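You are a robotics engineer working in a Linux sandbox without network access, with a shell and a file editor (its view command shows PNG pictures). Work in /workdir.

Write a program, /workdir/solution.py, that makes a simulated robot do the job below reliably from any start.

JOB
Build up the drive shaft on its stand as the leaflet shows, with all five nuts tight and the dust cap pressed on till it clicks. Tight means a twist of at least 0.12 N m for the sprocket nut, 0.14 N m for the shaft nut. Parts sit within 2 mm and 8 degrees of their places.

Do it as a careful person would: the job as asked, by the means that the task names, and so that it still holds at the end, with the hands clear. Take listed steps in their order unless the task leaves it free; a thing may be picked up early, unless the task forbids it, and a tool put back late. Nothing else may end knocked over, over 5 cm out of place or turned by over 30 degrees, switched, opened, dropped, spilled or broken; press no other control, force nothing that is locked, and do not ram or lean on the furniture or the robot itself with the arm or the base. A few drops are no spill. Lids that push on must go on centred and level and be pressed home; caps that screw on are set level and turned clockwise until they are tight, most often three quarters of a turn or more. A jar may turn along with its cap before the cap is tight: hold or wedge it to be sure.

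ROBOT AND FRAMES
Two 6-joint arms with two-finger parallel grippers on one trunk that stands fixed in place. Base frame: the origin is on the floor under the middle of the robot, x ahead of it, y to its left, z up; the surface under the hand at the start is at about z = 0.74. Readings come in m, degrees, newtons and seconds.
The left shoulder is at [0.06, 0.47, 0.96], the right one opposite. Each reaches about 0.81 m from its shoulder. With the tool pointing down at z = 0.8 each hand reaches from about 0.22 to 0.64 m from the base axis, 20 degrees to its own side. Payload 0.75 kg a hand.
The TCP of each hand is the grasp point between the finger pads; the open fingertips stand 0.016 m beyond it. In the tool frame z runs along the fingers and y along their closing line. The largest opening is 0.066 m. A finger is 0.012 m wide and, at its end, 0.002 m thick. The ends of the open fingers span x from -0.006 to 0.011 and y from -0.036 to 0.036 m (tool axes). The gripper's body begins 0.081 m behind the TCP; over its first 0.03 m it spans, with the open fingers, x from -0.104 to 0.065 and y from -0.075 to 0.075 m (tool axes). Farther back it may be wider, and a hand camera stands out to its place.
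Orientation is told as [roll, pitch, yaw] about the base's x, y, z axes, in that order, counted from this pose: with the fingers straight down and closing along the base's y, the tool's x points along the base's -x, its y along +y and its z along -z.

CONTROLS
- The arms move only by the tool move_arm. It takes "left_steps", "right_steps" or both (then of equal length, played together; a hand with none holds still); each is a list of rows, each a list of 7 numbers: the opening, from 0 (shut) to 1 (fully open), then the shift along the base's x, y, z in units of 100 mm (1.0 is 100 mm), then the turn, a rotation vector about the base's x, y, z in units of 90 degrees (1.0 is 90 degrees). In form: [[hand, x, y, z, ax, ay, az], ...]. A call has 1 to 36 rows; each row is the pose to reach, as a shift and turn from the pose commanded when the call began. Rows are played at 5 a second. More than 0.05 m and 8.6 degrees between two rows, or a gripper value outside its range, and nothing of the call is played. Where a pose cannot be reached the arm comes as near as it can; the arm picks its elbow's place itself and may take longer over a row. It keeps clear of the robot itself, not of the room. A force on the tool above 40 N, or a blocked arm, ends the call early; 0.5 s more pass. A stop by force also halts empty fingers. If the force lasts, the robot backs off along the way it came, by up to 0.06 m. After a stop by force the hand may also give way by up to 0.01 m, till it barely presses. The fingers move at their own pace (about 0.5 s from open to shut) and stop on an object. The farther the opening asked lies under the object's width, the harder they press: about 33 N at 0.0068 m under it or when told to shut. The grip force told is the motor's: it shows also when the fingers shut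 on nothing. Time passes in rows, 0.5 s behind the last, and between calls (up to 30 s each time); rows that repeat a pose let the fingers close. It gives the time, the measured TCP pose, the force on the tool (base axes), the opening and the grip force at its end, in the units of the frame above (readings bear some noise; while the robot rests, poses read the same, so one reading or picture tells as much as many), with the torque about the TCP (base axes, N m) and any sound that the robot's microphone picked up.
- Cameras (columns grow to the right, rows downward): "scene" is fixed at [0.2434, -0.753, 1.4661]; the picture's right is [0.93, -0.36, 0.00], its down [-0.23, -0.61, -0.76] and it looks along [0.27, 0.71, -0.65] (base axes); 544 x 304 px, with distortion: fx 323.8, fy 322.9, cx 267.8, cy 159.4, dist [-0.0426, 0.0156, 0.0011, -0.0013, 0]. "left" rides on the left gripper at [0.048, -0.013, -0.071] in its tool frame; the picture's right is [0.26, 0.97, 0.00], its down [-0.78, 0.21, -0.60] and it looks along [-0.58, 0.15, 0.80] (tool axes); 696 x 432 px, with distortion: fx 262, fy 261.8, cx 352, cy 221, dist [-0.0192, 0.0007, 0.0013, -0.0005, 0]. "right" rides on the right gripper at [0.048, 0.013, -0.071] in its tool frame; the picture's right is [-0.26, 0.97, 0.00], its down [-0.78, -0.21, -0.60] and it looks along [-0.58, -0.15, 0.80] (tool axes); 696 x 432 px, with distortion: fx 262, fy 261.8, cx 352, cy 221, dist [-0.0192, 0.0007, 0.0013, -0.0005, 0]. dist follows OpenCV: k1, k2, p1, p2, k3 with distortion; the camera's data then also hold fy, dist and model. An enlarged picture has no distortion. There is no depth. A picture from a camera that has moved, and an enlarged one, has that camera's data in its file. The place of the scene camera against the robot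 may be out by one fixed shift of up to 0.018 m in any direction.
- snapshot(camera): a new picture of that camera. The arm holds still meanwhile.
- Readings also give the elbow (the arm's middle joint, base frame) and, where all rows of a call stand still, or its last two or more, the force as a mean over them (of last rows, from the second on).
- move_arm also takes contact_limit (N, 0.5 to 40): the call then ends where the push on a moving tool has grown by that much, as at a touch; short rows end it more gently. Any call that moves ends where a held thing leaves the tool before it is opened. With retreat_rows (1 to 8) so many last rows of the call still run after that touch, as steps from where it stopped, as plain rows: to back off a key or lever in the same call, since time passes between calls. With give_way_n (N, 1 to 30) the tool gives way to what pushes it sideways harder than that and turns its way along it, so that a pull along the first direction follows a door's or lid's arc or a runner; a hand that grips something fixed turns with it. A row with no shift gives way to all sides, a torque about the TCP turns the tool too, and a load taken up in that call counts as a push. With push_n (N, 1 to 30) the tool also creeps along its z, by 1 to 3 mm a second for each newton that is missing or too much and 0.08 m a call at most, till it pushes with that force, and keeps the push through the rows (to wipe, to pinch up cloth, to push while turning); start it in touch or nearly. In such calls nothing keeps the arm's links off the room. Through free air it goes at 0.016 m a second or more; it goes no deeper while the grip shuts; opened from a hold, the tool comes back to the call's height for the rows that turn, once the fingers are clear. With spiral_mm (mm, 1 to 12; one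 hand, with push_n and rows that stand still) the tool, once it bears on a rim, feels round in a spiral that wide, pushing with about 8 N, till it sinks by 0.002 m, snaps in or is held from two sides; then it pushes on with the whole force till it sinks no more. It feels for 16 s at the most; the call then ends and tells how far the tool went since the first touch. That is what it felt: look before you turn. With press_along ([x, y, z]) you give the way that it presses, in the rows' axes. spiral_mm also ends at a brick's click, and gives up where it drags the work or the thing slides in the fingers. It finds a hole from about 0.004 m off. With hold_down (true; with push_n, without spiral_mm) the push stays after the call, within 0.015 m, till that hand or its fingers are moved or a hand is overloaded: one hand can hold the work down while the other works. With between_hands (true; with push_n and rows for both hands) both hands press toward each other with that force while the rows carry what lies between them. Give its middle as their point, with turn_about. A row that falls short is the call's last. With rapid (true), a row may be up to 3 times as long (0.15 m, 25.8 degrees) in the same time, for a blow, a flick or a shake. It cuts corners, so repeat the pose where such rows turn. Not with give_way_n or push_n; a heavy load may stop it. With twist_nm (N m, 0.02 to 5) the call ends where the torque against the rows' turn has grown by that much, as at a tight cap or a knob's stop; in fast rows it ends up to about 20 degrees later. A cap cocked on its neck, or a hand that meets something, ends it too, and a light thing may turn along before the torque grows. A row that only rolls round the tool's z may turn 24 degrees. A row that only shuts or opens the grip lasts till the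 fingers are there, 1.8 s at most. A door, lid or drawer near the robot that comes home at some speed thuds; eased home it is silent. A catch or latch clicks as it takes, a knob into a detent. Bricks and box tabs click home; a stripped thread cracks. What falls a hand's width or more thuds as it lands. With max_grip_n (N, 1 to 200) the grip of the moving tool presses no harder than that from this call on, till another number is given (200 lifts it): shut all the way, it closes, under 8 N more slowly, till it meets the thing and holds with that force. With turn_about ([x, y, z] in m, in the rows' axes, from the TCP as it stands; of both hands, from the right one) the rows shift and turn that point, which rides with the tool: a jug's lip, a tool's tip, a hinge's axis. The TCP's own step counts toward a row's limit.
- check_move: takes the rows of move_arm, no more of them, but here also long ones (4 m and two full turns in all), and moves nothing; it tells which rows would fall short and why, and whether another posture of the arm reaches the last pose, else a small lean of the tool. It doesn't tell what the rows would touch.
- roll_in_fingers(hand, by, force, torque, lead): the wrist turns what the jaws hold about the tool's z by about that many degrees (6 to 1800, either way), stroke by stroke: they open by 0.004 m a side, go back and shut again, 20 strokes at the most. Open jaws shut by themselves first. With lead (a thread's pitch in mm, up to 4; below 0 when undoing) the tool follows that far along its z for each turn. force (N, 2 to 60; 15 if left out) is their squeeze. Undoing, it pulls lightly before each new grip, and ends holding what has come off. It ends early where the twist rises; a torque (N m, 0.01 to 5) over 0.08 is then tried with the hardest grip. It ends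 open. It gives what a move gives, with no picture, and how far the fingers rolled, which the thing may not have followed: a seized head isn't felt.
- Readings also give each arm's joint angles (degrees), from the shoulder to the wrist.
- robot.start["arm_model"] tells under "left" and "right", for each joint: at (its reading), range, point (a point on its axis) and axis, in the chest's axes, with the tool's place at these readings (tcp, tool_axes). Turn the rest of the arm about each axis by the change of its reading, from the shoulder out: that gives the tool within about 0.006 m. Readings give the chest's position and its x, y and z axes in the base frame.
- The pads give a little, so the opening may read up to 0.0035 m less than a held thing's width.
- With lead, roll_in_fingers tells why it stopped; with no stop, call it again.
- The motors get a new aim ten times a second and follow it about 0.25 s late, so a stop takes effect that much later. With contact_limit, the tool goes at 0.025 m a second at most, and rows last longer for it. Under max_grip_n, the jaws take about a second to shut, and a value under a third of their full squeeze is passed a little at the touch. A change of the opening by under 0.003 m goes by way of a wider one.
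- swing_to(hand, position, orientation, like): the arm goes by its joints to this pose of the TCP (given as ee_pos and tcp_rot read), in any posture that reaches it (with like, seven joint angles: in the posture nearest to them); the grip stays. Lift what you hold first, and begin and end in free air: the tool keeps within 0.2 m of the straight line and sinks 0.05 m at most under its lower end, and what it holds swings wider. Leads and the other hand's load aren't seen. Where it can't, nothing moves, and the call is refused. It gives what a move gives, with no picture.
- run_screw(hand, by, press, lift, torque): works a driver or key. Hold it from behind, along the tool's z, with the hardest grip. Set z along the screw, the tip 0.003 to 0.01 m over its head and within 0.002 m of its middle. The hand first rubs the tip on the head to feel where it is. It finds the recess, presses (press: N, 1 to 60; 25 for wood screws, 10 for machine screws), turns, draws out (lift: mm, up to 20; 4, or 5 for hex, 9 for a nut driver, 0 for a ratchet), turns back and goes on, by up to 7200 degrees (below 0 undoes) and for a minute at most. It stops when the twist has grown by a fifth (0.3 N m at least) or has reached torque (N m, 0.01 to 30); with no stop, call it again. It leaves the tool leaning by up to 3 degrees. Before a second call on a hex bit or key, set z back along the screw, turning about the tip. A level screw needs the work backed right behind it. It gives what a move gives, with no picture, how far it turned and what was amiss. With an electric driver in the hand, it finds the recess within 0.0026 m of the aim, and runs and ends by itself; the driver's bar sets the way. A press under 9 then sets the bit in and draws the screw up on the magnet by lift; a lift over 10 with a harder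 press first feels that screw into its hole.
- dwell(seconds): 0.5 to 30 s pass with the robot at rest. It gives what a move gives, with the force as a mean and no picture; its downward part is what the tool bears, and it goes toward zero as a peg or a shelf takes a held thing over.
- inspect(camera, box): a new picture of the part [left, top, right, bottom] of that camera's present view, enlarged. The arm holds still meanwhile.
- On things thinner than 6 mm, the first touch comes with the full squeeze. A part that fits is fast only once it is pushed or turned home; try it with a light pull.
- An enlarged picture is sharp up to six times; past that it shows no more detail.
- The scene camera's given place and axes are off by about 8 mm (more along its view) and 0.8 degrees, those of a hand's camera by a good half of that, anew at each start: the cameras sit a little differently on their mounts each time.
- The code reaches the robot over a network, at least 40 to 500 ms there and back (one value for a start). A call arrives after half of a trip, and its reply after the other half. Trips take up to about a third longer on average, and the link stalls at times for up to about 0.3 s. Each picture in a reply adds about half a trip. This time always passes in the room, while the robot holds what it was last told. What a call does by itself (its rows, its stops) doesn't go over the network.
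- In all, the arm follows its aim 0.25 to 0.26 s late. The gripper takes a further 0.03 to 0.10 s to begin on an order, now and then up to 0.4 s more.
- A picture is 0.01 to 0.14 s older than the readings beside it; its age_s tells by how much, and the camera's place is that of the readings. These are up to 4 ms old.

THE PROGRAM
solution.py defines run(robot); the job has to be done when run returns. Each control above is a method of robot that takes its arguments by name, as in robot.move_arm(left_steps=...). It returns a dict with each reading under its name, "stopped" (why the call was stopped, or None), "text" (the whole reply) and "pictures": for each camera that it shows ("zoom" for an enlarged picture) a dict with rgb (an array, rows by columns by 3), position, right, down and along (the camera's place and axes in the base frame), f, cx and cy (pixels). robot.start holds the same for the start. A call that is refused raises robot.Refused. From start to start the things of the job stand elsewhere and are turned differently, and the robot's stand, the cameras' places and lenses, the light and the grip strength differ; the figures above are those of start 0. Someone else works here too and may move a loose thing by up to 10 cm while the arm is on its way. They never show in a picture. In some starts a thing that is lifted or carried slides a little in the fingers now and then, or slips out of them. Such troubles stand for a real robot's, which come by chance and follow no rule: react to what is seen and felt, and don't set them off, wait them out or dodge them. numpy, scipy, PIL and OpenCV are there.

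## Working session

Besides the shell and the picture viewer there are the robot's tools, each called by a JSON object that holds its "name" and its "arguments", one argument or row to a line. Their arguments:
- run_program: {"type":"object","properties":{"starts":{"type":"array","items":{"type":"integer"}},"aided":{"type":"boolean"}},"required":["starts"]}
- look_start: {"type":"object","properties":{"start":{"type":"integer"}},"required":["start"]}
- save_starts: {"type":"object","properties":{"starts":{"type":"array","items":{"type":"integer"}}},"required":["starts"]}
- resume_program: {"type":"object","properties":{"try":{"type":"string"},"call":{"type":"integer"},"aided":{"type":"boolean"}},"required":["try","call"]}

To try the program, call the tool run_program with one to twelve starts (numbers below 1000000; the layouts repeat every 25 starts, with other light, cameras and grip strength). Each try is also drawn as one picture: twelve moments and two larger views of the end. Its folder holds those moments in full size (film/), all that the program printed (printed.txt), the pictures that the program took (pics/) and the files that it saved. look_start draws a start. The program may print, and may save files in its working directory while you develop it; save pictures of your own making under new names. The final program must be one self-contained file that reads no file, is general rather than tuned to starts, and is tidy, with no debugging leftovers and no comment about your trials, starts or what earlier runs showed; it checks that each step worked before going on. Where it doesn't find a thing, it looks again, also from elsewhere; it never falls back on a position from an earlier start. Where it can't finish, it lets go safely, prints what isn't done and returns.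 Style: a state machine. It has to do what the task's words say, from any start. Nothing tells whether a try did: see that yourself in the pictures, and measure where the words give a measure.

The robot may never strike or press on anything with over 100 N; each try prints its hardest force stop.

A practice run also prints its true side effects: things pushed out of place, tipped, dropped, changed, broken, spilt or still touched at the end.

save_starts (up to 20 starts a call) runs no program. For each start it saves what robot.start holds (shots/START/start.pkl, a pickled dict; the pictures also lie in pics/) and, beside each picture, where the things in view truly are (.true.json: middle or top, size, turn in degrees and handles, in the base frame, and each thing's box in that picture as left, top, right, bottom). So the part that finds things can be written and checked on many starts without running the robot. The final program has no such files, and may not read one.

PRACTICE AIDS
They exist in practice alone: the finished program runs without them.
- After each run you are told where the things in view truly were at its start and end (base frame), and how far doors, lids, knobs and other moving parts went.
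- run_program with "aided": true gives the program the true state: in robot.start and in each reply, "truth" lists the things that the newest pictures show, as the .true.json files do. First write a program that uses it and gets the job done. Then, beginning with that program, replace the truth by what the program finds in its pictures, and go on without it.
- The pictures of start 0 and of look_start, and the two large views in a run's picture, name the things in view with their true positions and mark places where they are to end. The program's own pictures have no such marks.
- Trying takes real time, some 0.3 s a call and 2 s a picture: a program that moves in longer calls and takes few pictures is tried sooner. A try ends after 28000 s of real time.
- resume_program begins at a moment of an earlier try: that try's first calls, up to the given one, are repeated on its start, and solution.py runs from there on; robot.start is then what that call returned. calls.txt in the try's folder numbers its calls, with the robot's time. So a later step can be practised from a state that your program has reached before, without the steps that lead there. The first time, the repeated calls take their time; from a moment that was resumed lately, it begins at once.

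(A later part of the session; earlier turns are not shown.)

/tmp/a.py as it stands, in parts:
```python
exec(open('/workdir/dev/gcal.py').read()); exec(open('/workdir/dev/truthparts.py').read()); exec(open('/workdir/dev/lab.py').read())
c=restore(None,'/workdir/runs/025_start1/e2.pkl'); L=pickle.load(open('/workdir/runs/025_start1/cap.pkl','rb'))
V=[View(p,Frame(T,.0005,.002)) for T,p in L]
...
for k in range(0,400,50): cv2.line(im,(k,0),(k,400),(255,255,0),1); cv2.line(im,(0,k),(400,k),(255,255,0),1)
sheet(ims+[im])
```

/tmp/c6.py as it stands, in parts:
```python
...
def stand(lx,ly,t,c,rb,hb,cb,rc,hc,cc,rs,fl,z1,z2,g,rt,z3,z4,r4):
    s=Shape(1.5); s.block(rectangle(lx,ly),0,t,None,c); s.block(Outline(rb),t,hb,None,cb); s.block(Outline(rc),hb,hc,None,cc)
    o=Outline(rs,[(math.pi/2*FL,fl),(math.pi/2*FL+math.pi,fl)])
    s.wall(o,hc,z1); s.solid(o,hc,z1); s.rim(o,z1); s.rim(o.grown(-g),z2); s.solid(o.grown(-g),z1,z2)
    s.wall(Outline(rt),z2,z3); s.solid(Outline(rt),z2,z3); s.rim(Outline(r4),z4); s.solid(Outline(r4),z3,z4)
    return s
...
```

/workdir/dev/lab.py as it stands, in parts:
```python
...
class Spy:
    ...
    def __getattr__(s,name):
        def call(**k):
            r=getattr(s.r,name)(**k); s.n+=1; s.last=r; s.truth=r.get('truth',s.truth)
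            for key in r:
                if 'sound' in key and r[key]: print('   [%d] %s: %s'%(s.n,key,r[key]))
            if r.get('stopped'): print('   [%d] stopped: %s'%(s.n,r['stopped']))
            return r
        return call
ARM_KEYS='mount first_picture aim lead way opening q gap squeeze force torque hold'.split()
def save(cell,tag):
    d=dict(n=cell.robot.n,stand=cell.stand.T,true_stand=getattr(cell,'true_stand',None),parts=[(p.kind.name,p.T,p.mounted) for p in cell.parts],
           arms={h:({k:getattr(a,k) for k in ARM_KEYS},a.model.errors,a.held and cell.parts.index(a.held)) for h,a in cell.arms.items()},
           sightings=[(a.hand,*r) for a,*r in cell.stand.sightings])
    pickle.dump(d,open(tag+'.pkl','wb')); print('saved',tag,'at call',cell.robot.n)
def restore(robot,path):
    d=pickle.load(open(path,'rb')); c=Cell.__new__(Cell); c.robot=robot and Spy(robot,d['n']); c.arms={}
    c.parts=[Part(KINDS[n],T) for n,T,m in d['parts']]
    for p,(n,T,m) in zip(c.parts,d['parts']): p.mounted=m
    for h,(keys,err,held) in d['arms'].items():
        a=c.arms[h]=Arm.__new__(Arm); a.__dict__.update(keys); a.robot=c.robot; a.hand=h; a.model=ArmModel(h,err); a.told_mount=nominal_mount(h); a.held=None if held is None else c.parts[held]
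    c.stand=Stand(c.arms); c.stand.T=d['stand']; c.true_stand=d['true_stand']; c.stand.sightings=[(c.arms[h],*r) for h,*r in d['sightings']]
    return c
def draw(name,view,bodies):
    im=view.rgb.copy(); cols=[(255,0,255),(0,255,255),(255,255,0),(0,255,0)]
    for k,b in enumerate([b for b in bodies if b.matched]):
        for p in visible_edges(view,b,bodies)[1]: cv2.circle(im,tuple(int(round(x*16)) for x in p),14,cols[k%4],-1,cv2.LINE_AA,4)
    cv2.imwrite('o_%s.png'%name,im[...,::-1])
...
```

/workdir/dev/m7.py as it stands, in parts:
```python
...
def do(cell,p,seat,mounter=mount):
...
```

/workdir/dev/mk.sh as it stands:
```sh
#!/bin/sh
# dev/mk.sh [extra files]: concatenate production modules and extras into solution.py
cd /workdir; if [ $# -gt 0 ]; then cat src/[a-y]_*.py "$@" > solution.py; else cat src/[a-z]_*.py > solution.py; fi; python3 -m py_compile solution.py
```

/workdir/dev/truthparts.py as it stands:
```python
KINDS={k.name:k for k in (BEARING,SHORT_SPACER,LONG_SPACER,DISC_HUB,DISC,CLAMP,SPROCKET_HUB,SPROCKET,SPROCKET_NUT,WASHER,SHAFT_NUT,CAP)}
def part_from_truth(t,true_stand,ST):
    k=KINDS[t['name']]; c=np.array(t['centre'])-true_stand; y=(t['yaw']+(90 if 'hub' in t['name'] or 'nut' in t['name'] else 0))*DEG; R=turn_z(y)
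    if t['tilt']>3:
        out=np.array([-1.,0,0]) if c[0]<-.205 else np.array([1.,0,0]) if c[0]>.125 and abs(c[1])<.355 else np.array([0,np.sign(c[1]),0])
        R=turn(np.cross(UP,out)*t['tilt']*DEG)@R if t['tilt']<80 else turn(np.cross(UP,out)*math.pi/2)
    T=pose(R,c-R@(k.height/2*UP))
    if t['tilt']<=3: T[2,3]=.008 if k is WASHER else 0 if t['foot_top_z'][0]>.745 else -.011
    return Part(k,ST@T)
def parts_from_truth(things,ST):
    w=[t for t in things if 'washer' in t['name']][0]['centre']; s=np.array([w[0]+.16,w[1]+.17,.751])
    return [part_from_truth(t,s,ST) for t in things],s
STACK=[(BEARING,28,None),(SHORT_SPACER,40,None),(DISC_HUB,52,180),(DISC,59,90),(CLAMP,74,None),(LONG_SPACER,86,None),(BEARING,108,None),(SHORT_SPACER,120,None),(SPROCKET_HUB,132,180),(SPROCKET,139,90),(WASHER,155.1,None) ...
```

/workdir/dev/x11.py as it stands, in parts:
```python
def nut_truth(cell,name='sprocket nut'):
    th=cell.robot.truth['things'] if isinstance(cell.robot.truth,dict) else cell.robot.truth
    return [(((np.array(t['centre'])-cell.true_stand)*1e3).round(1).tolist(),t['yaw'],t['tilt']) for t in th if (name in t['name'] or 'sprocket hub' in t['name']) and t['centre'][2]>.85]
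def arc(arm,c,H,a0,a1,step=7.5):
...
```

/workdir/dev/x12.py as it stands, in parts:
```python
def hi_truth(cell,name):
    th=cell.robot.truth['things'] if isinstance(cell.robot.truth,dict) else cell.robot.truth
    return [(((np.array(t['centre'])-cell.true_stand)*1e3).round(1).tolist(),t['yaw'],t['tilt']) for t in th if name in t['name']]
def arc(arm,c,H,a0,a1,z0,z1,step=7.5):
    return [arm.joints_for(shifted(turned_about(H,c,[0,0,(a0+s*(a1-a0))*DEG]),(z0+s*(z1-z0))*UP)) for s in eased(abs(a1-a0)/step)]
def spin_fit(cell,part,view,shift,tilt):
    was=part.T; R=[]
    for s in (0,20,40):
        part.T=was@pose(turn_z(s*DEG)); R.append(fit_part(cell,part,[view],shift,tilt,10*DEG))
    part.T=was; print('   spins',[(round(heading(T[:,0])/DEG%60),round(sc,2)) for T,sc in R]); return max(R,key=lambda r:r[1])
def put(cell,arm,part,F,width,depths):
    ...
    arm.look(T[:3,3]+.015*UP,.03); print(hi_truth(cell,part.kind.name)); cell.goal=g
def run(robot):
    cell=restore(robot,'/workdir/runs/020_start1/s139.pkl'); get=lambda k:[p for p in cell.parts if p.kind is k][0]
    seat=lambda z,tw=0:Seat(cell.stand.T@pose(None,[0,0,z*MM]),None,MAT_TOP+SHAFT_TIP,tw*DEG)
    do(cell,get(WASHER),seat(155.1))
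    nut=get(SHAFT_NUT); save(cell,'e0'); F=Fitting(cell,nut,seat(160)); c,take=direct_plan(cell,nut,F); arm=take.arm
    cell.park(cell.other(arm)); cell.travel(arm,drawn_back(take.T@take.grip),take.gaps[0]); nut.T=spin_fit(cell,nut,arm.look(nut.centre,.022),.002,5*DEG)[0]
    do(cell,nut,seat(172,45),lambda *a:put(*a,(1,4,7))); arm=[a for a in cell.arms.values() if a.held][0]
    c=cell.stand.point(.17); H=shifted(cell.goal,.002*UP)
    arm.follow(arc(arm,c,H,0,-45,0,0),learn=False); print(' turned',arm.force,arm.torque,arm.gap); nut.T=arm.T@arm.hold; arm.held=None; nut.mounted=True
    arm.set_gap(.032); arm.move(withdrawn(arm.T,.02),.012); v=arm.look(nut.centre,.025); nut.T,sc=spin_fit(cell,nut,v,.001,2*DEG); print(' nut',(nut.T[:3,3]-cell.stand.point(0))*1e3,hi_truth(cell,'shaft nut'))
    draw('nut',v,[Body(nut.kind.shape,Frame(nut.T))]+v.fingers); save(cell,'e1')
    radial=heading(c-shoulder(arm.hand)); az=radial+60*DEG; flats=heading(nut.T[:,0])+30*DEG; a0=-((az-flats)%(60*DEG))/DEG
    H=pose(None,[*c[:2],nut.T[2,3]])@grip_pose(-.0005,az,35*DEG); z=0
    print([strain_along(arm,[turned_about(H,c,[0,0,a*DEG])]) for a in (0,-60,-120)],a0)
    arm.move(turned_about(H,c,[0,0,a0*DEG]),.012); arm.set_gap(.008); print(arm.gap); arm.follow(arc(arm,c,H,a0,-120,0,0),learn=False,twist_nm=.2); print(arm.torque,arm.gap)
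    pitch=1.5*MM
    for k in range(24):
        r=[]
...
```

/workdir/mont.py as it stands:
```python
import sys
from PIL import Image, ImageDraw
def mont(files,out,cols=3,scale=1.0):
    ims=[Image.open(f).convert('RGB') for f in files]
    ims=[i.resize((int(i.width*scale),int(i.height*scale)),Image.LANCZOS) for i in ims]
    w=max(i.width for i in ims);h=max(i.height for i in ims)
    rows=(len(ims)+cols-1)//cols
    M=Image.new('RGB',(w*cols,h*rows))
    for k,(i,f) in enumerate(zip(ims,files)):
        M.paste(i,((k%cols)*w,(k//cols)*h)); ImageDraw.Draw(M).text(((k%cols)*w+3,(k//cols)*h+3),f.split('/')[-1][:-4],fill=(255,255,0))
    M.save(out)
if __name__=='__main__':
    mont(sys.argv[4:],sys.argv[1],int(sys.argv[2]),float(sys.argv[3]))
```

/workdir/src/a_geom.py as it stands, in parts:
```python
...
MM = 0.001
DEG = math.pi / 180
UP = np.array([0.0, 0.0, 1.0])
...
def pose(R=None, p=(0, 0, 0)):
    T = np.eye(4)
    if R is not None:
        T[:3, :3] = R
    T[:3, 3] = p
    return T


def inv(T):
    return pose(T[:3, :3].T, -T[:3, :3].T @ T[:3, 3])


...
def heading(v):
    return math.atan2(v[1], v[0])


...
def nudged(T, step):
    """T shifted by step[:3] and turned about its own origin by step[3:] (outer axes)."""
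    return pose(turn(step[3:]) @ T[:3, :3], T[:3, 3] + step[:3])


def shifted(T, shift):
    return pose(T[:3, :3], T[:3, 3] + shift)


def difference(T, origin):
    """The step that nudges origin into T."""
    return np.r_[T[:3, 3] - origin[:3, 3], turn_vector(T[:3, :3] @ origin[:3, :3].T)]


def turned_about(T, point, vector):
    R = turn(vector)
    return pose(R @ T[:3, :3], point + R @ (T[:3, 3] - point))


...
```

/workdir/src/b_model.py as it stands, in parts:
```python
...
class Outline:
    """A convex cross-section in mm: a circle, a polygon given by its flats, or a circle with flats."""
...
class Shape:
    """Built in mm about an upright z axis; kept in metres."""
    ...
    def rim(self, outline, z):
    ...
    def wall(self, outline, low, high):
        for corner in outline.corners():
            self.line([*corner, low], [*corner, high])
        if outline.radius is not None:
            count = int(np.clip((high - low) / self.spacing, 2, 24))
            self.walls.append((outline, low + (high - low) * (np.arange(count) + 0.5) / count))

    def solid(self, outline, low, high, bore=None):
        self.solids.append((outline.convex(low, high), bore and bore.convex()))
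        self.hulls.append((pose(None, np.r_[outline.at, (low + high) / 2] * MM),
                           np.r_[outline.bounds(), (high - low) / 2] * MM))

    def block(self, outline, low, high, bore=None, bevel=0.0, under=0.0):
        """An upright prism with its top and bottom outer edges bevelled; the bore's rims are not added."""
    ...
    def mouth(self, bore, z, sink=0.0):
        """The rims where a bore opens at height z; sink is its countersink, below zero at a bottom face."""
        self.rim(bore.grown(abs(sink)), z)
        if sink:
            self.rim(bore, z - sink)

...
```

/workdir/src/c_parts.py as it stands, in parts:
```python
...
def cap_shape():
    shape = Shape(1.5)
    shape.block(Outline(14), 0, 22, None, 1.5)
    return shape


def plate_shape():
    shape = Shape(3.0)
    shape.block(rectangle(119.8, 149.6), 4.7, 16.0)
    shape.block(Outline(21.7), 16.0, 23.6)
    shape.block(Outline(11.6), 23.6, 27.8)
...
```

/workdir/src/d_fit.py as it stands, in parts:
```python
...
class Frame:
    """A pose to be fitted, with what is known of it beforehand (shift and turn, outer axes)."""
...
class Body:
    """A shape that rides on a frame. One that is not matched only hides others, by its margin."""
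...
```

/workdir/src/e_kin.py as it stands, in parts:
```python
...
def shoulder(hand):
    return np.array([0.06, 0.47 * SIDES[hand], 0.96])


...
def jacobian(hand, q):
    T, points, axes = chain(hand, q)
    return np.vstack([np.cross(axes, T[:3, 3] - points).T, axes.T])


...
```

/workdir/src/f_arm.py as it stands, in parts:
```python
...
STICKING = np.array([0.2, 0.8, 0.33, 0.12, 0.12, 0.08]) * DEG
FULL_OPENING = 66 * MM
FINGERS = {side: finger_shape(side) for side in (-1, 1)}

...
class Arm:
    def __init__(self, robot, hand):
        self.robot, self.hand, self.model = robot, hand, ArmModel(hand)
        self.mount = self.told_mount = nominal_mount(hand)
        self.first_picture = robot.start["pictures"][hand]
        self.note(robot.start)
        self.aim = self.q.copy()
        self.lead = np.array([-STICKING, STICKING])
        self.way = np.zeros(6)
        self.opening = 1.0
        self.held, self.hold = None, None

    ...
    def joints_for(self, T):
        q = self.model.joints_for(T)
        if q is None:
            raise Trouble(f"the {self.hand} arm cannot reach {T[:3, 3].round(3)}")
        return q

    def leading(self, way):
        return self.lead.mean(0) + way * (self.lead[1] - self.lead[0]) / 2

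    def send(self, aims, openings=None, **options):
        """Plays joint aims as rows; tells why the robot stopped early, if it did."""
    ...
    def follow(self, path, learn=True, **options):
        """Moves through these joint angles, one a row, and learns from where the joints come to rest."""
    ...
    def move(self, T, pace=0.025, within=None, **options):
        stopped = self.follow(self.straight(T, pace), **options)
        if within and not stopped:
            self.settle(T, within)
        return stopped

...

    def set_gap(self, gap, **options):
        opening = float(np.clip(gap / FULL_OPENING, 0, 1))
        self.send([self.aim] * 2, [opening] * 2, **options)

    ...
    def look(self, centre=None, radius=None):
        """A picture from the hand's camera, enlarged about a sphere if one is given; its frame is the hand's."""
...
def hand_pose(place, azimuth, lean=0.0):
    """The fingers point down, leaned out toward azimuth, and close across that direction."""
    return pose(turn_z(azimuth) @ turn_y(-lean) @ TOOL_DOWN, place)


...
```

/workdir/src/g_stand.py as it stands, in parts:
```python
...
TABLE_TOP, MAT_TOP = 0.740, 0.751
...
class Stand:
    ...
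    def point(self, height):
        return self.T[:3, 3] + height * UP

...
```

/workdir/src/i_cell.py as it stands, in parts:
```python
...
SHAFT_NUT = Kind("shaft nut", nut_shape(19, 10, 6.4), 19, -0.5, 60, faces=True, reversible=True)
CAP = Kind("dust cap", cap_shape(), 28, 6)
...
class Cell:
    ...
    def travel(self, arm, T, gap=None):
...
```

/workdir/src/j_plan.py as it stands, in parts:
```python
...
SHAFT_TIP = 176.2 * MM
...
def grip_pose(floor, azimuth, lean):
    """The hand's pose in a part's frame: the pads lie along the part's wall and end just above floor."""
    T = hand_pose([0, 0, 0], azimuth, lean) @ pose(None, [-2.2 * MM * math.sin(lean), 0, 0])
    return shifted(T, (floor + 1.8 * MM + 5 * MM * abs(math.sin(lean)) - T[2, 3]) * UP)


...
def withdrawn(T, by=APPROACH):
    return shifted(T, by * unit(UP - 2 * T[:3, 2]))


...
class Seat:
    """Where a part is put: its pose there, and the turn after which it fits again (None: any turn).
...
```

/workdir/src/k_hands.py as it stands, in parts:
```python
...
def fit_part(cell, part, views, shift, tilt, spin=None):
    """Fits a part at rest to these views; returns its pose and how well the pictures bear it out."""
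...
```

View /tmp/m.png

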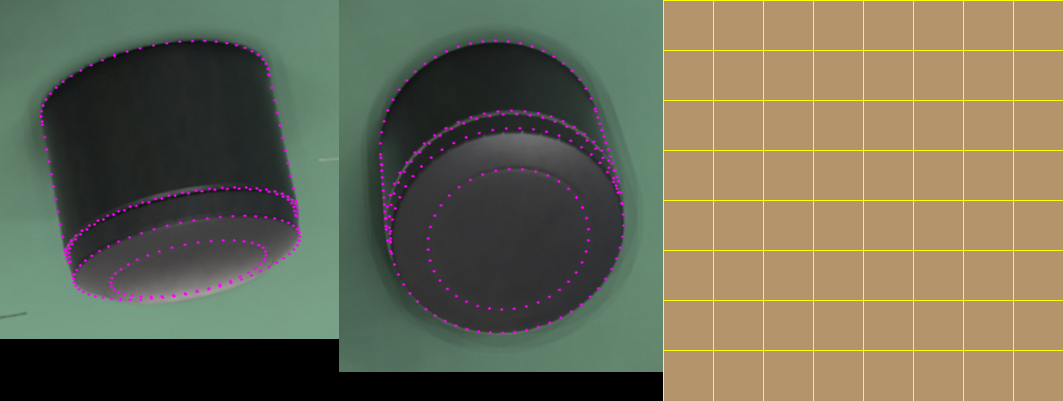

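```bash
cd /workdir && python3 - <<'EOF'
s=open('src/c_parts.py').read()
s=s.replace('''    shape = Shape(1.5)
    shape.block(Outline(14), 0, 22, None, 1.5)
    return shape
''','''    shape = Shape(1.5)
    shape.block(Outline(14), 0, 17.8)
    shape.wall(Outline(13.6), 17.8, 21.1)
    shape.rim(Outline(13.6), 21.1)
    shape.solid(Outline(13.6), 17.8, 21.1)
    shape.solid(Outline(9.4), 21.1, 22.2)
    shape.mouth(Outline(12), 0)
    return shape
''')
open('src/c_parts.py','w').write(s)
s=open('src/f_arm.py').read()
s=s.replace('''                self.way = np.zeros(6)
                self.aim = self.q + self.leading(self.way)
''','''                self.way, self.aim = np.zeros(6), self.q.copy()
''')
open('src/f_arm.py','w').write(s)
EOF
sed -i 's/zoom.png.))\[0\]/zoom.png'"'"'))[1]/; s/^sheet(ims+\[im\])/sheet([im])/' /tmp/a.py && python3 /tmp/a.py
cat > dev/x13.py <<'EOF'
exec(open('/workdir/dev/x12.py').read().split('def run(')[0])
def run(robot):
    cell=restore(robot,'/workdir/runs/025_start1/e2.pkl'); get=lambda k:[p for p in cell.parts if p.kind is k][0]
    arm=cell.arms['left']; S0=cell.stand.T; cell.stand.T=nudged(S0,np.array([.011,.007,0,0,0,-9*DEG]))
    for p in cell.parts:
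        if p.mounted: p.T=cell.stand.T@inv(S0)@p.T
    nut=get(SHAFT_NUT); nut.T=shifted(nut.T,-.001*UP); v=arm.look(nut.centre,.025); nut.T,sc=spin_fit(cell,nut,v,.001,1*DEG); print(' nut',(nut.T[:3,3]-cell.stand.point(0))*1e3,hi_truth(cell,'shaft nut'))
    c=nut.T[:3,3]; radial=heading(c-shoulder(arm.hand)); flats=heading(nut.T[:,0])+30*DEG; az=radial-((radial-flats)%(60*DEG))+30*DEG*0
    H=pose(None,c)@grip_pose(.0005,az,35*DEG)
    for step,tw in ((6,.2),(6,.1)):
        cell.travel(arm,withdrawn(H,.025),.032); arm.move(H,.012,within=(1.2,1.2,1.2)); arm.set_gap(.008); print('shut',arm.gap,arm.torque,arm.force)
        arm.follow(arc(arm,c,H,0,-24,0,0,step),learn=False,twist_nm=tw); print(' twist',tw,difference(arm.T,H)*U,arm.gap,arm.torque,arm.force); print(arm.reply['text'][:150])
        arm.set_gap(.032); g=withdrawn(arm.T,.025); arm.move(g,.012); print(' out',difference(g,arm.T)*U); arm.look(c,.06); print(hi_truth(cell,'shaft nut'),hi_truth(cell,'sprocket hub'))
    cap=get(CAP); seat=Seat(cell.stand.T@pose(None,[0,0,.158]),None,MAT_TOP+SHAFT_TIP)
    do(cell,cap,seat,lambda *a:put(*a,(6,10,14,18,22,26,31,37,44,52)))
    arm=[a for a in cell.arms.values() if a.held][0]; print(arm.reply['text'][:200]); save(cell,'e3')
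    T=arm.T; arm.follow([arm.q],learn=False); arm.set_gap(.038); arm.move(withdrawn(T),.012); arm.held=None
    cap.T=seat.T; v=arm.look(cap.centre,.03); T,sc=fit_part(cell,cap,[v],.002,2*DEG); print('cap',(T[:3,3]-cell.stand.point(0))*1e3,sc,hi_truth(cell,'cap')); draw('cap',v,[Body(CAP.shape,Frame(T))])
EOF
python3 - <<'EOF'
s=open('/workdir/dev/x13.py').read().split('\n',1)[1]
open('/workdir/dev/x13.py','w').write(open('/workdir/dev/x12.py').read().split('def run(')[0]+s)
EOF
dev/mk.sh dev/truthparts.py dev/lab.py dev/m7.py dev/x13.py
```

```text
{'r': (14.02, 0.05), 'h': (17.81, 0.08), 'r2': (13.64, 0.05), 'h2': (21.04, 0.09), 'r3': (9.36, 0.06), 'h3': (22.2, 0.1)}
[-1.12  0.9   1.07  0.07  0.96 -0.  ] [0.288, -0.008, 0.8492]
```

View /tmp/m.png

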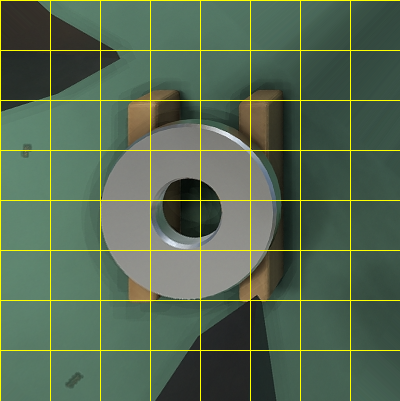

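{"name": "resume_program", "arguments": {
  "try": "025_start1",
  "call": 323,
  "aided": true
}}

```text
start 1: the program ran to its end; ended at 766 s after 46 calls; force stops 0; side effects: none; picture: runs/026_start1/film.png
truly, at the start (base frame, m): ball bearing middle [0.644, 0.163, 0.752], turned 20.0 degrees; short spacer middle [0.638, 0.247, 0.752], turned -53.0 degrees; red disc hub middle [0.545, 0.261, 0.762], turned -66.0 degrees; brake disc middle [0.584, 0.44, 0.758], turned 42.0 degrees; clamp plate middle [0.282, 0.149, 0.754], turned -166.0 degrees; long spacer middle [0.319, 0.237, 0.762], turned 161.0 degrees; ball bearing middle [0.338, 0.345, 0.757], turned -149.0 degrees; short spacer middle [0.446, 0.25, 0.757], turned 123.0 degrees; blue sprocket hub middle [0.607, -0.052, 0.762], turned 102.0 degrees; chain sprocket middle [0.591, -0.239, 0.758], turned 54.0 degrees; shaft washer middle [0.34, -0.059, 0.76], turned -99.0 degrees; sprocket nut middle [0.641, 0.06, 0.752], turned 99.0 degrees; sprocket nut middle [0.379, 0.11, 0.763], turned -96.0 degrees; sprocket nut middle [0.447, -0.129, 0.763], turned -73.0 degrees; sprocket nut middle [0.389, 0.012, 0.763], turned 102.0 degrees; shaft nut middle [0.283, -0.149, 0.751], turned 35.0 degrees
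truly, at the end (base frame, m): red disc hub middle [0.512, 0.117, 0.814], turned -99.0 degrees; brake disc middle [0.512, 0.118, 0.817], turned -99.0 degrees; blue sprocket hub middle [0.511, 0.117, 0.894], turned 81.0 degrees; chain sprocket middle [0.511, 0.117, 0.897], turned -10.0 degrees; shaft washer middle [0.511, 0.118, 0.907], turned -120.0 degrees; sprocket nut middle [0.641, 0.06, 0.752], turned 99.0 degrees; sprocket nut middle [0.379, 0.11, 0.763], turned -96.0 degrees; sprocket nut middle [0.447, -0.129, 0.763], turned -73.0 degrees; sprocket nut middle [0.389, 0.012, 0.763], turned 102.0 degrees; dust cap middle [0.511, 0.118, 0.921], turned 88.0 degrees; shaft stand middle [0.511, 0.118, 0.839], turned -99.0 degrees; drive shaft job board middle [0.46, 0.111, 0.749], turned -90.0 degrees; drive shaft leaflet middle [0.81, 0.032, 0.873], turned -92.0 degrees; burnt brushplate middle [0.5, -0.71, 0.747], turned -78.0 degrees
d): the held thing left the tool; the commanded pose is now the measured one
shut 0.0183 [ 0.13  0.05 -0.05] [ 1.06 -0.01  1.57]
 twist 0.2 [ -0.37  -5.4    9.63  -1.69  -0.17 -24.58] 0.0111 [ 0.01 -0.09  0.16] [-11.5   7.1   1.6]
time_s: 704.2
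left_ee_pos: [0.508, 0.1157, 0.9314]
left_tcp_rot: [3.1, -33.4, -97.0]
left_ft_force: [-11.5, 7.1, 1.6]
left_wrist_torque: [0.01, -0.09,
 out [ -5.98   3.21 -15.67   2.21   1.09   0.51]
[([11.0, 7.0, 162.0], 144.0, 0)] [([11.0, 7.0, 143.0], 81.0, 0)]
   [335] stopped: stopped in row 2 (left hand): the held thing left the tool; the commanded pose is now the measured one
shut 0.0182 [ 0.14  0.16 -0.04] [0.09 0.75 2.86]
   [337] stopped: stopped in row 3 (left hand): the torque grew by the amount asked; the commanded pose is now the measured one
 twist 0.1 [ 0.3  -0.44  2.95 -0.68  0.72 -2.58] 0.0181 [0.02 0.18 0.05] [1.9 0.1 4.6]
time_s: 715.7
left_ee_pos: [0.5065, 0.1187, 0.9263]
left_tcp_rot: [3.3, -32.7, -75.3]
left_ft_force: [1.9, 0.1, 4.6]
left_wrist_torque: [0.02, 0.18, 0
 out [-0.06 -1.08 -4.03 -0.07  0.85  0.18]
[([11.0, 7.0, 162.0], 144.0, 0)] [([11.0, 6.0, 143.0], 81.0, 0)]
dust cap 0.53 left 35
 seen [ 0.57 -0.35 -0.05  0.43  0.61 -0.  ] 0.72
   [-2.48 -2.61  0.56] [-0.82  0.5   1.1 ] 2
 gap 0.0269 23.1 [ 0.02 -0.38  2.9   0.04 -0.19  0.09]
 hold [ 0.05 -0.41 -3.62  6.09  6.76  0.  ] 0.35 0.0269
 mount 0.0 0.0 [-38.  29.  76.  -0.  49.   8.]
 hold 0.37
  down 6 [0.99 0.49 0.75] [ 0.5 -1.1  2.8] bottom 169.45055555637413
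  down 10 [-0.22  0.44 -1.11] [ 2.5 -1.9  3.8] bottom 167.29091607632716
  down 14 [-0.45 -0.2  -3.11] [ 2.  -1.   3.7] bottom 165.29644391595798
  down 18 [-0.66  0.19 -2.61] [-1.4  2.2  3.3] bottom 160.78662666461696
  down 22 [-0.87  0.28 -5.35] [-1.9  0.8 10.2] bottom 159.5169260840711
  down 26 [-0.95  0.35 -9.35] [-1.9  1.3 10.1] bottom 159.5124093679169
  down 31 [ -1.26   0.63 -14.1 ] [-4.4  4.1 16.4] bottom 159.24948950073025
  down 37 [ -1.39   0.76 -19.97] [-12.9   9.9  17.2] bottom 159.1104119839234
  down 44 [ -1.94   1.09 -26.31] [-14.6  11.3  20.8] bottom 158.42524487214948
  down 52 [ -3.22   2.9  -29.3 ] [-10.6   8.4  22.3] bottom 153.40506171628033
[([12.0, 6.0, 170.0], 88.0, 3)]
time_s: 760.6
left_ee_pos: [0.5116, 0.1129, 0.9247]
left_tcp_rot: [3.7, -27.2, -47.3]
left_ft_force: [-10.6, 8.4, 22.3]
left_wrist_torque: [0.24, 0.06, -0.02]
left_finger_gap: 0.0269
left_grasp_force:
saved e3 at call 365
cap [  0.65  -0.08 158.57] 0.658301958538446 [([11.0, 7.0, 170.0], 88.0, 0)]
```

```bash
cd /workdir; head -22 runs/026_start1/printed.txt | cut -c1-200
```

```text
   spins [(25, 0.63), (25, 0.63), (25, 0.63)]
 nut [ -0.09   0.31 157.49] [([11.0, 7.0, 162.0], 144.0, 0)]
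   [327] stopped: stopped in row 2 (left hand): the held thing left the tool; the commanded pose is now the measured one
shut 0.0183 [ 0.13  0.05 -0.05] [ 1.06 -0.01  1.57]
 twist 0.2 [ -0.37  -5.4    9.63  -1.69  -0.17 -24.58] 0.0111 [ 0.01 -0.09  0.16] [-11.5   7.1   1.6]
time_s: 704.2
left_ee_pos: [0.508, 0.1157, 0.9314]
left_tcp_rot: [3.1, -33.4, -97.0]
left_ft_force: [-11.5, 7.1, 1.6]
left_wrist_torque: [0.01, -0.09,
 out [ -5.98   3.21 -15.67   2.21   1.09   0.51]
[([11.0, 7.0, 162.0], 144.0, 0)] [([11.0, 7.0, 143.0], 81.0, 0)]
   [335] stopped: stopped in row 2 (left hand): the held thing left the tool; the commanded pose is now the measured one
shut 0.0182 [ 0.14  0.16 -0.04] [0.09 0.75 2.86]
   [337] stopped: stopped in row 3 (left hand): the torque grew by the amount asked; the commanded pose is now the measured one
 twist 0.1 [ 0.3  -0.44  2.95 -0.68  0.72 -2.58] 0.0181 [0.02 0.18 0.05] [1.9 0.1 4.6]
time_s: 715.7
left_ee_pos: [0.5065, 0.1187, 0.9263]
left_tcp_rot: [3.3, -32.7, -75.3]
left_ft_force: [1.9, 0.1, 4.6]
left_wrist_torque: [0.02, 0.18, 0
 out [-0.06 -1.08 -4.03 -0.07  0.85  0.18]
```

```bash
cd /workdir && python3 - <<'EOF'
s=open('src/f_arm.py').read()
s=s.replace('''                self.way, self.aim = np.zeros(6), self.q.copy()
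''','''                self.way = np.zeros(6)
                self.aim = self.q + self.leading(self.way)
''')
s=s.replace('''FULL_OPENING = 66 * MM
''','''STIFFNESS = np.array([43, 265, 227, 78, 37, 10.4])
FULL_OPENING = 66 * MM
''')
s=s.replace('''    def set_gap(self''','''    def push(self, force, T):
        """Aims past T so that the soft joints bear down on what the hand touches with this force."""
        q = self.joints_for(T)
        strain = jacobian(self.hand, q + self.model.zeros)[2] * -force / STIFFNESS
        self.way = np.where(np.abs(strain) > 0.3 * DEG, np.sign(strain), self.way)
        aim = q + strain + self.leading(self.way)
        return self.send([self.aim + share * (aim - self.aim) for share in (0.3, 0.7, 1, 1, 1)])

    def set_gap(self''')
open('src/f_arm.py','w').write(s)
s=open('dev/x12.py').read().split('def run(')[0]
s+='''def run(robot):
    cell=restore(robot,'/workdir/runs/025_start1/e2.pkl'); get=lambda k:[p for p in cell.parts if p.kind is k][0]
    S0=cell.stand.T; cell.stand.T=nudged(S0,np.array([.011,.007,0,0,0,-9*DEG]))
    for p in cell.parts:
        if p.mounted: p.T=cell.stand.T@inv(S0)@p.T
    cap=get(CAP); seat=Seat(cell.stand.T@pose(None,[0,0,.158]),None,MAT_TOP+SHAFT_TIP)
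    do(cell,cap,seat,lambda *a:put(*a,(6,12,18)))
    arm=[a for a in cell.arms.values() if a.held][0]
    T=arm.T; arm.set_gap(.038); arm.move(withdrawn(T),.012); arm.held=None
    def look(tag):
        cap.T=seat.T; v=arm.look(cap.centre,.03); T,sc=fit_part(cell,cap,[v],.002,2*DEG); print(tag,(T[:3,3]-cell.stand.point(0))*1e3,sc,hi_truth(cell,'cap')); draw(tag,v,[Body(CAP.shape,Frame(T))]); return T
    T=look('cap0'); top=T[:3,3]+.0222*UP
    H=hand_pose(top,heading(top-shoulder(arm.hand)),25*DEG)@pose(None,[-.005,0,0])
    arm.opening=0; arm.move(shifted(H,.015*UP),.012); arm.move(shifted(H,.004*UP),.012,within=(1.2,1.2,2)); arm.move(H,.004,learn=False); print(difference(H,arm.T)*U,arm.force); save(cell,'e4')
    for F in (5,10,15,19,23,27,31,34):
        arm.push(F,H); print(F,(difference(H,arm.T)*U),arm.force)
        if 'click' in arm.reply['text']: print(arm.reply['text'],list(arm.reply)); break
    arm.push(0,H); print(difference(H,arm.T)*U,arm.force); arm.opening=.5; arm.move(withdrawn(H,.03),.012); look('cap1')
'''
open('dev/x14.py','w').write(s)
EOF
dev/mk.sh dev/truthparts.py dev/lab.py dev/m7.py dev/x14.py
```

```text
(no output)
```

{"name": "resume_program", "arguments": {
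  "try": "025_start1",
  "call": 323,
  "aided": true
}}

```text
start 1: the program ran to its end; ended at 746 s after 34 calls; force stops 2, the hardest at 48 N; side effects: none; picture: runs/027_start1/film.png
truly, at the start (base frame, m): ball bearing middle [0.644, 0.163, 0.752], turned 20.0 degrees; short spacer middle [0.638, 0.247, 0.752], turned -53.0 degrees; red disc hub middle [0.545, 0.261, 0.762], turned -66.0 degrees; brake disc middle [0.584, 0.44, 0.758], turned 42.0 degrees; clamp plate middle [0.282, 0.149, 0.754], turned -166.0 degrees; long spacer middle [0.319, 0.237, 0.762], turned 161.0 degrees; ball bearing middle [0.338, 0.345, 0.757], turned -149.0 degrees; short spacer middle [0.446, 0.25, 0.757], turned 123.0 degrees; blue sprocket hub middle [0.607, -0.052, 0.762], turned 102.0 degrees; chain sprocket middle [0.591, -0.239, 0.758], turned 54.0 degrees; shaft washer middle [0.34, -0.059, 0.76], turned -99.0 degrees; sprocket nut middle [0.641, 0.06, 0.752], turned 99.0 degrees; sprocket nut middle [0.379, 0.11, 0.763], turned -96.0 degrees; sprocket nut middle [0.447, -0.129, 0.763], turned -73.0 degrees; sprocket nut middle [0.389, 0.012, 0.763], turned 102.0 degrees; shaft nut middle [0.283, -0.149, 0.751], turned 35.0 degrees
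truly, at the end (base frame, m): red disc hub middle [0.511, 0.118, 0.814], turned -99.0 degrees; brake disc middle [0.511, 0.118, 0.817], turned -99.0 degrees; clamp plate middle [0.511, 0.118, 0.831], turned -100.0 degrees; long spacer middle [0.511, 0.118, 0.848], turned -126.0 degrees; blue sprocket hub middle [0.511, 0.118, 0.894], turned 81.0 degrees; chain sprocket middle [0.51, 0.117, 0.897], turned -9.0 degrees; shaft washer middle [0.511, 0.119, 0.907], turned -119.0 degrees; sprocket nut middle [0.641, 0.06, 0.752], turned 99.0 degrees; sprocket nut middle [0.379, 0.11, 0.763], turned -96.0 degrees; sprocket nut middle [0.447, -0.129, 0.763], turned -73.0 degrees; sprocket nut middle [0.389, 0.012, 0.763], turned 102.0 degrees; shaft nut middle [0.511, 0.118, 0.913], turned 145.0 degrees; dust cap middle [0.511, 0.118, 0.922], turned 86.0 degrees; shaft stand middle [0.511, 0.118, 0.839], turned -99.0 degrees; drive shaft job board middle [0.46, 0.111, 0.749], turned -90.0 degrees; drive shaft leaflet middle [0.81, 0.032, 0.873], turned -92.0 degrees
dust cap 0.53 left 35
 seen [ 0.82 -0.4   0.21  0.46  0.43  0.  ] 0.72
   [-2.38  1.12 -2.66] [-0.4   0.75 -0.28] 1
 gap 0.0268 23.0 [-0.79  0.3   0.05 -0.29  0.17  0.28]
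 hold [ 0.17 -0.53 -0.61  0.28  0.1  -0.  ] 0.67 0.0268
 mount 0.0 0.0 [-39.  25.  87.   0.  35.   8.]
 hold 0.58
  down 6 [ 0.63 -1.2   0.16] [ 0.2 -1.   2.5] bottom 170.04612907389927
  down 12 [-1.15 -0.81 -1.3 ] [ 0.  -1.1  2.6] bottom 165.49480500292802
  down 18 [-0.63 -0.   -2.2 ] [ 0.2 -0.2  3.2] bottom 160.39704880916318
[([11.0, 7.0, 171.0], 86.0, 0)]
cap0 [  0.58  -0.23 159.79] 0.6969088897866287 [([11.0, 7.0, 171.0], 86.0, 0)]
[ 0.63  0.69 -1.81  0.05 -0.2  -0.1 ] [-3.9  2.5  5. ]
saved e4 at call 346
5 [ 0.62  0.69 -1.52  0.06 -0.19 -0.  ] [-0.92  0.49 10.92]
10 [ 0.62  0.6  -1.53  0.06 -0.19  0.1 ] [ 5.74 -4.9  17.5 ]
15 [ 0.74  0.47 -1.5  -0.08 -0.2   0.06] [ 5.64 -4.57 20.3 ]
19 [ 0.94  0.37 -1.5  -0.08 -0.2   0.06] [10.72 -8.58 25.78]
23 [ 1.09  0.32 -1.43 -0.01 -0.39  0.15] [ 13.8  -11.1   28.65]
27 [ 1.72 -0.02 -1.48 -0.15 -0.41  0.01] [ 13.56 -10.25  31.67]
   [353] stopped: stopped in row 4 (left hand): the force on the tool passed its limit at 43 N (the readings are from after the stop); the commanded pose is now the measured one
31 [ 2.13  0.43 -1.92 -0.08 -0.46  0.25] [-0.5  0.5  0.4]
   [354] stopped: stopped in row 5 (left hand): the force on the tool passed its limit at 48 N (the readings are from after the stop); the commanded pose is now the measured one
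34 [ 2.58  0.1  -1.67 -0.28 -0.55  0.23] [12.21 -9.89 36.83]
[ 1.18  1.4  -1.82  0.06 -0.05  0.25] [ 3.39 -3.45  3.42]
cap1 [ -0.22   0.6  159.64] 0.6911911931314325 [([11.0, 7.0, 171.0], 86.0, 0)]
```

```bash
cd /workdir; grep -n -i -A12 '^cap0' runs/027_start1/printed.txt | cut -c1-200 | head -20
```

```text
12:cap0 [  0.58  -0.23 159.79] 0.6969088897866287 [([11.0, 7.0, 171.0], 86.0, 0)]
13-[ 0.63  0.69 -1.81  0.05 -0.2  -0.1 ] [-3.9  2.5  5. ]
14-saved e4 at call 346
15-5 [ 0.62  0.69 -1.52  0.06 -0.19 -0.  ] [-0.92  0.49 10.92]
16-10 [ 0.62  0.6  -1.53  0.06 -0.19  0.1 ] [ 5.74 -4.9  17.5 ]
17-15 [ 0.74  0.47 -1.5  -0.08 -0.2   0.06] [ 5.64 -4.57 20.3 ]
18-19 [ 0.94  0.37 -1.5  -0.08 -0.2   0.06] [10.72 -8.58 25.78]
19-23 [ 1.09  0.32 -1.43 -0.01 -0.39  0.15] [ 13.8  -11.1   28.65]
20-27 [ 1.72 -0.02 -1.48 -0.15 -0.41  0.01] [ 13.56 -10.25  31.67]
21-   [353] stopped: stopped in row 4 (left hand): the force on the tool passed its limit at 43 N (the readings are from after the stop); the commanded pose is now the measured one
22-31 [ 2.13  0.43 -1.92 -0.08 -0.46  0.25] [-0.5  0.5  0.4]
23-   [354] stopped: stopped in row 5 (left hand): the force on the tool passed its limit at 48 N (the readings are from after the stop); the commanded pose is now the measured one
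24-34 [ 2.58  0.1  -1.67 -0.28 -0.55  0.23] [12.21 -9.89 36.83]
```

View /workdir/runs/027_start1/film.png

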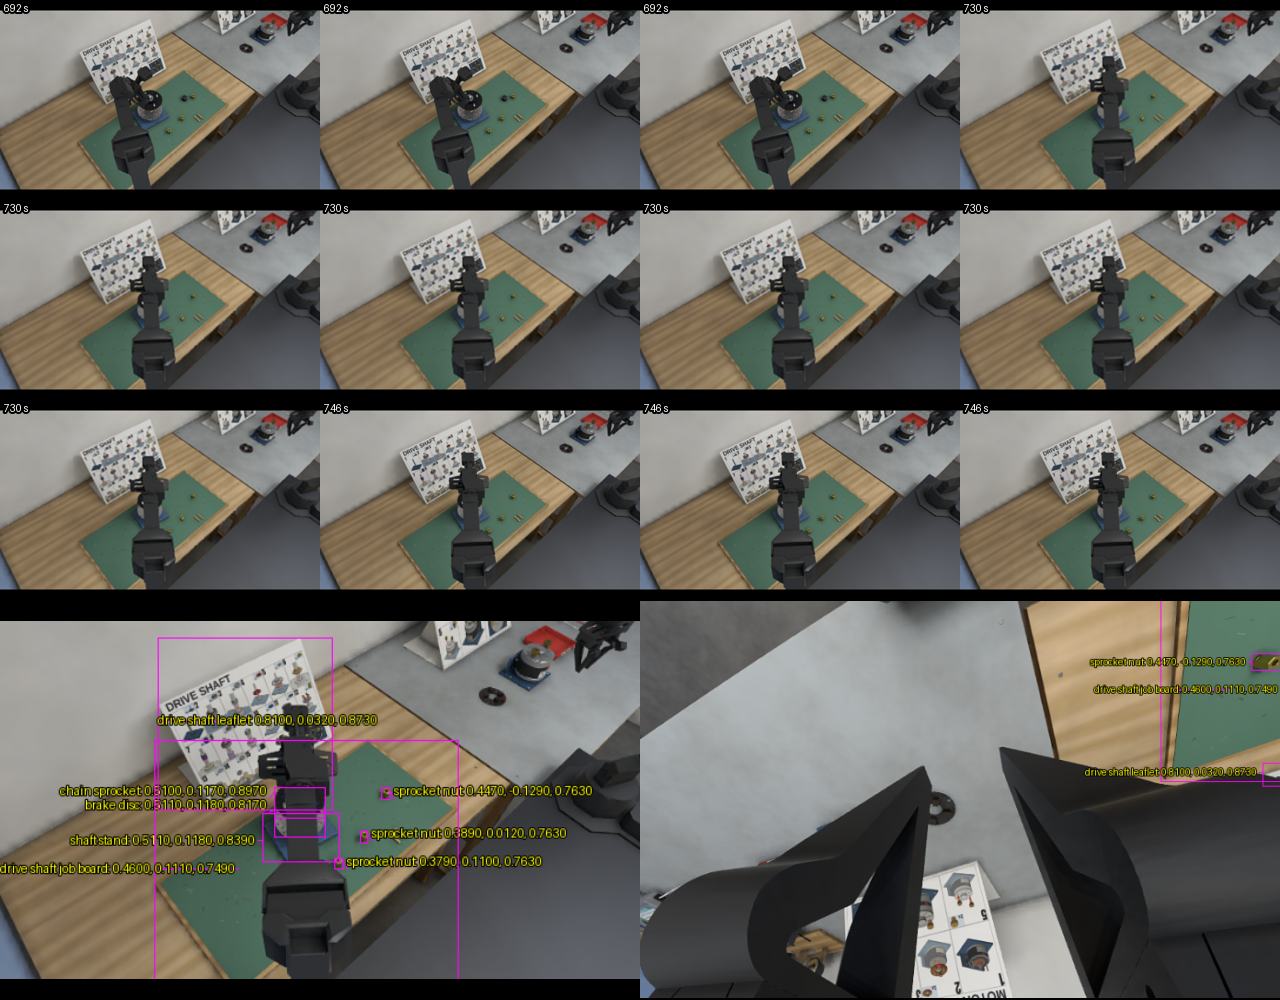

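```bash
cd /workdir && python3 -c "
import json
d=json.load(open('shots/1/pics/000_left.true.json')); print([k for k in d]); print({k:v for k,v in d.items() if k!='things'}); print(d['things'][0])"; grep -il "sound\|click\|thud" runs/*/printed.txt; python3 mont.py /tmp/m.png 2 1 runs/027_start1/o_cap0.png runs/027_start1/o_cap1.png
```

```text
['time_s', 'things']
{'time_s': 0.0}
{'name': 'ball bearing', 'centre': [0.644, 0.163, 0.752], 'size': [0.04, 0.04, 0.012], 'yaw': 20.0, 'tilt': 20, 'foot_top_z': [0.738, 0.767], 'box': [258, 231, 279, 247]}
```

View /tmp/m.png

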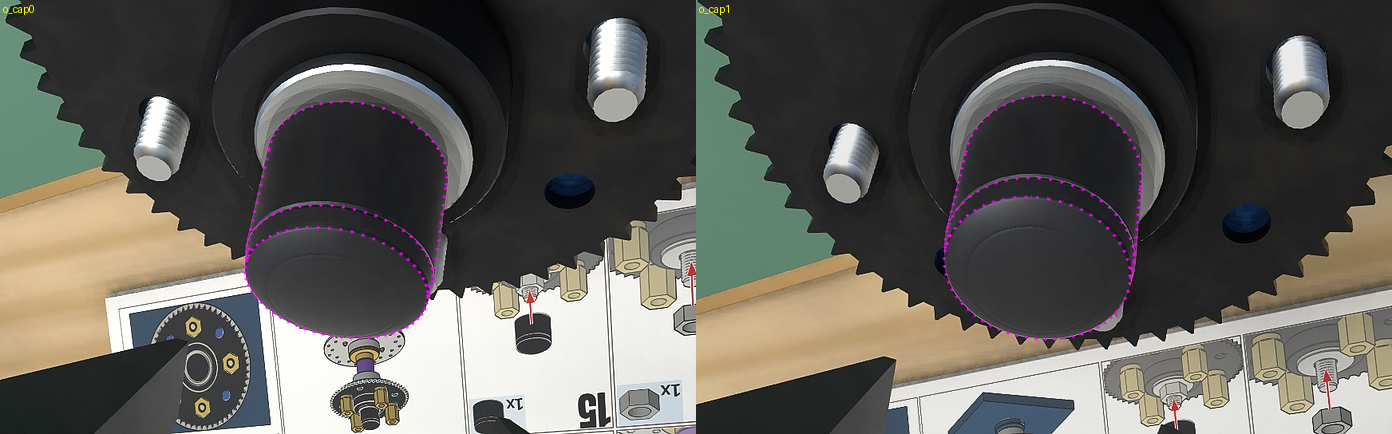

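```bash
cd /workdir && python3 - <<'EOF'
import cv2,numpy as np,glob,json
a=cv2.imread('runs/025_start1/pics/404_zoom.png')[150:400,260:520]
a=np.clip(255*(a/255.)**0.45,0,255).astype(np.uint8); cv2.imwrite('/tmp/c1.png',cv2.resize(a,None,fx=2.4,fy=2.4,interpolation=cv2.INTER_CUBIC))
for s in range(12):
  for c in('left','right','scene'):
    for t in json.load(open(f'shots/{s}/pics/000_{c}.true.json'))['things']:
        if 'cap' in t['name'] or 'stand' in t['name']: print(s,t); break
EOF
ls runs/00[2-5]*/pics | head -40; python3 mont.py /tmp/m.png 2 1 /tmp/c1.png runs/026_start1/o_cap.png
```

```text
runs/002_start1/pics:
000_left.json
000_left.png
000_right.json
000_right.png
000_scene.json
000_scene.png

runs/003_start1/pics:
000_left.json
000_left.png
000_right.json
000_right.png
000_scene.json
000_scene.png
001_zoom.json
001_zoom.png
002_zoom.json
002_zoom.png
003_zoom.json
003_zoom.png
004_zoom.json
004_zoom.png
005_zoom.json
005_zoom.png

runs/004_start1/pics:
000_left.json
000_left.png
000_right.json
000_right.png
000_scene.json
000_scene.png
002_zoom.json
002_zoom.png
003_zoom.json
003_zoom.png
004_zoom.json
004_zoom.png
005_zoom.json
```

View /tmp/m.png

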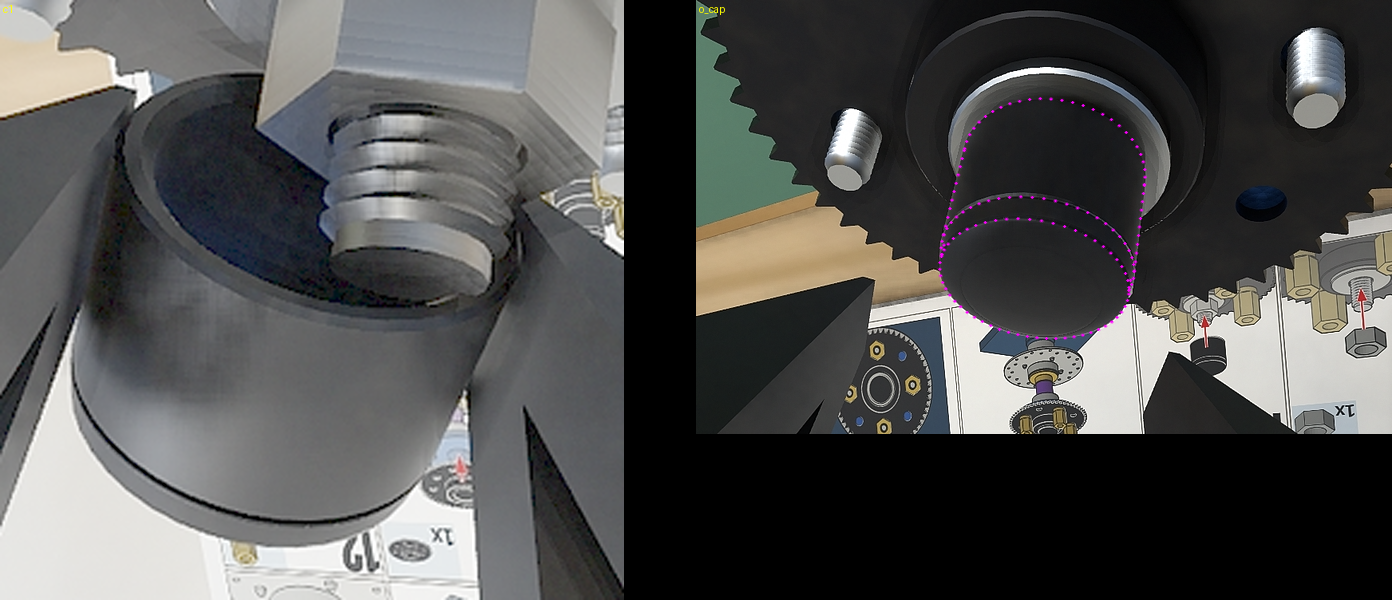

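```bash
cd /workdir && python3 - <<'EOF'
s=open('dev/lab.py').read()
s=s.replace('''            for key in r:
                if 'sound' in key and r[key]: print('   [%d] %s: %s'%(s.n,key,r[key]))
''','''            for key in r:
                if not key.startswith(('left_','right_','chest','left joints','right joints','stopped','text','time_s','truth','pictures','arm_model')) and 'cx and cy' not in key: print('   [%d] %s: %s'%(s.n,key,r[key]))
            for line in r['text'].split('\\n'):
                if line and not line.startswith(('left_','right_','chest','left joints','right joints','stopped','time_s')) and 'cx and cy' not in line: print('   [%d] > %s'%(s.n,line[:200]))
''')
open('dev/lab.py','w').write(s)
s=open('dev/x12.py').read().split('def run(')[0]
s+='''def run(robot):
    cell=restore(robot,'/workdir/runs/025_start1/e2.pkl'); get=lambda k:[p for p in cell.parts if p.kind is k][0]
    S0=cell.stand.T; cell.stand.T=nudged(S0,np.array([.011,.007,0,0,0,-9*DEG]))
    for p in cell.parts:
        if p.mounted: p.T=cell.stand.T@inv(S0)@p.T
    cap=get(CAP); seat=Seat(cell.stand.T@pose(None,[0,0,.158]),None,MAT_TOP+SHAFT_TIP)
    do(cell,cap,seat,lambda *a:put(*a,(6,12,18)))
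    arm=[a for a in cell.arms.values() if a.held][0]; H=arm.T
    def show(tag,look=False):
        t=''
        if look:
            arm.look(cap.centre if 0 else seat.T[:3,3]+.01*UP,.03); th=cell.robot.truth; th=th['things'] if isinstance(th,dict) else th; t=[(x['centre'],x['foot_top_z'],x['size'],x['tilt']) for x in th if 'cap' in x['name']]
        print(tag,round(((arm.T@arm.hold)[2,3]-MAT_TOP)*1e3,2),difference(H,arm.T)*U,arm.force,t)
    show('start',True); save(cell,'c0')
    for F in (2,5,8,12,16): arm.push(F,H); show('push %d'%F,F in (5,16))
    arm.push(0,H); show('relax')
    for F in (-3,-6): arm.push(F,shifted(H,.003*UP)); show('pull %d'%F,True)
    arm.move(H,.004,learn=False); show('back')
    for a in (30,-30,0):
        H2=turned_about(H,seat.T[:3,3],[0,0,a*DEG]); arm.push(0,H2); arm.push(10,H2); show('turn %d'%a,True)
    arm.push(0,H); arm.set_gap(.038); arm.move(withdrawn(H),.012); show('end',True)
'''
open('dev/x15.py','w').write(s)
EOF
dev/mk.sh dev/truthparts.py dev/lab.py dev/m7.py dev/x15.py
```

```text
(no output)
```

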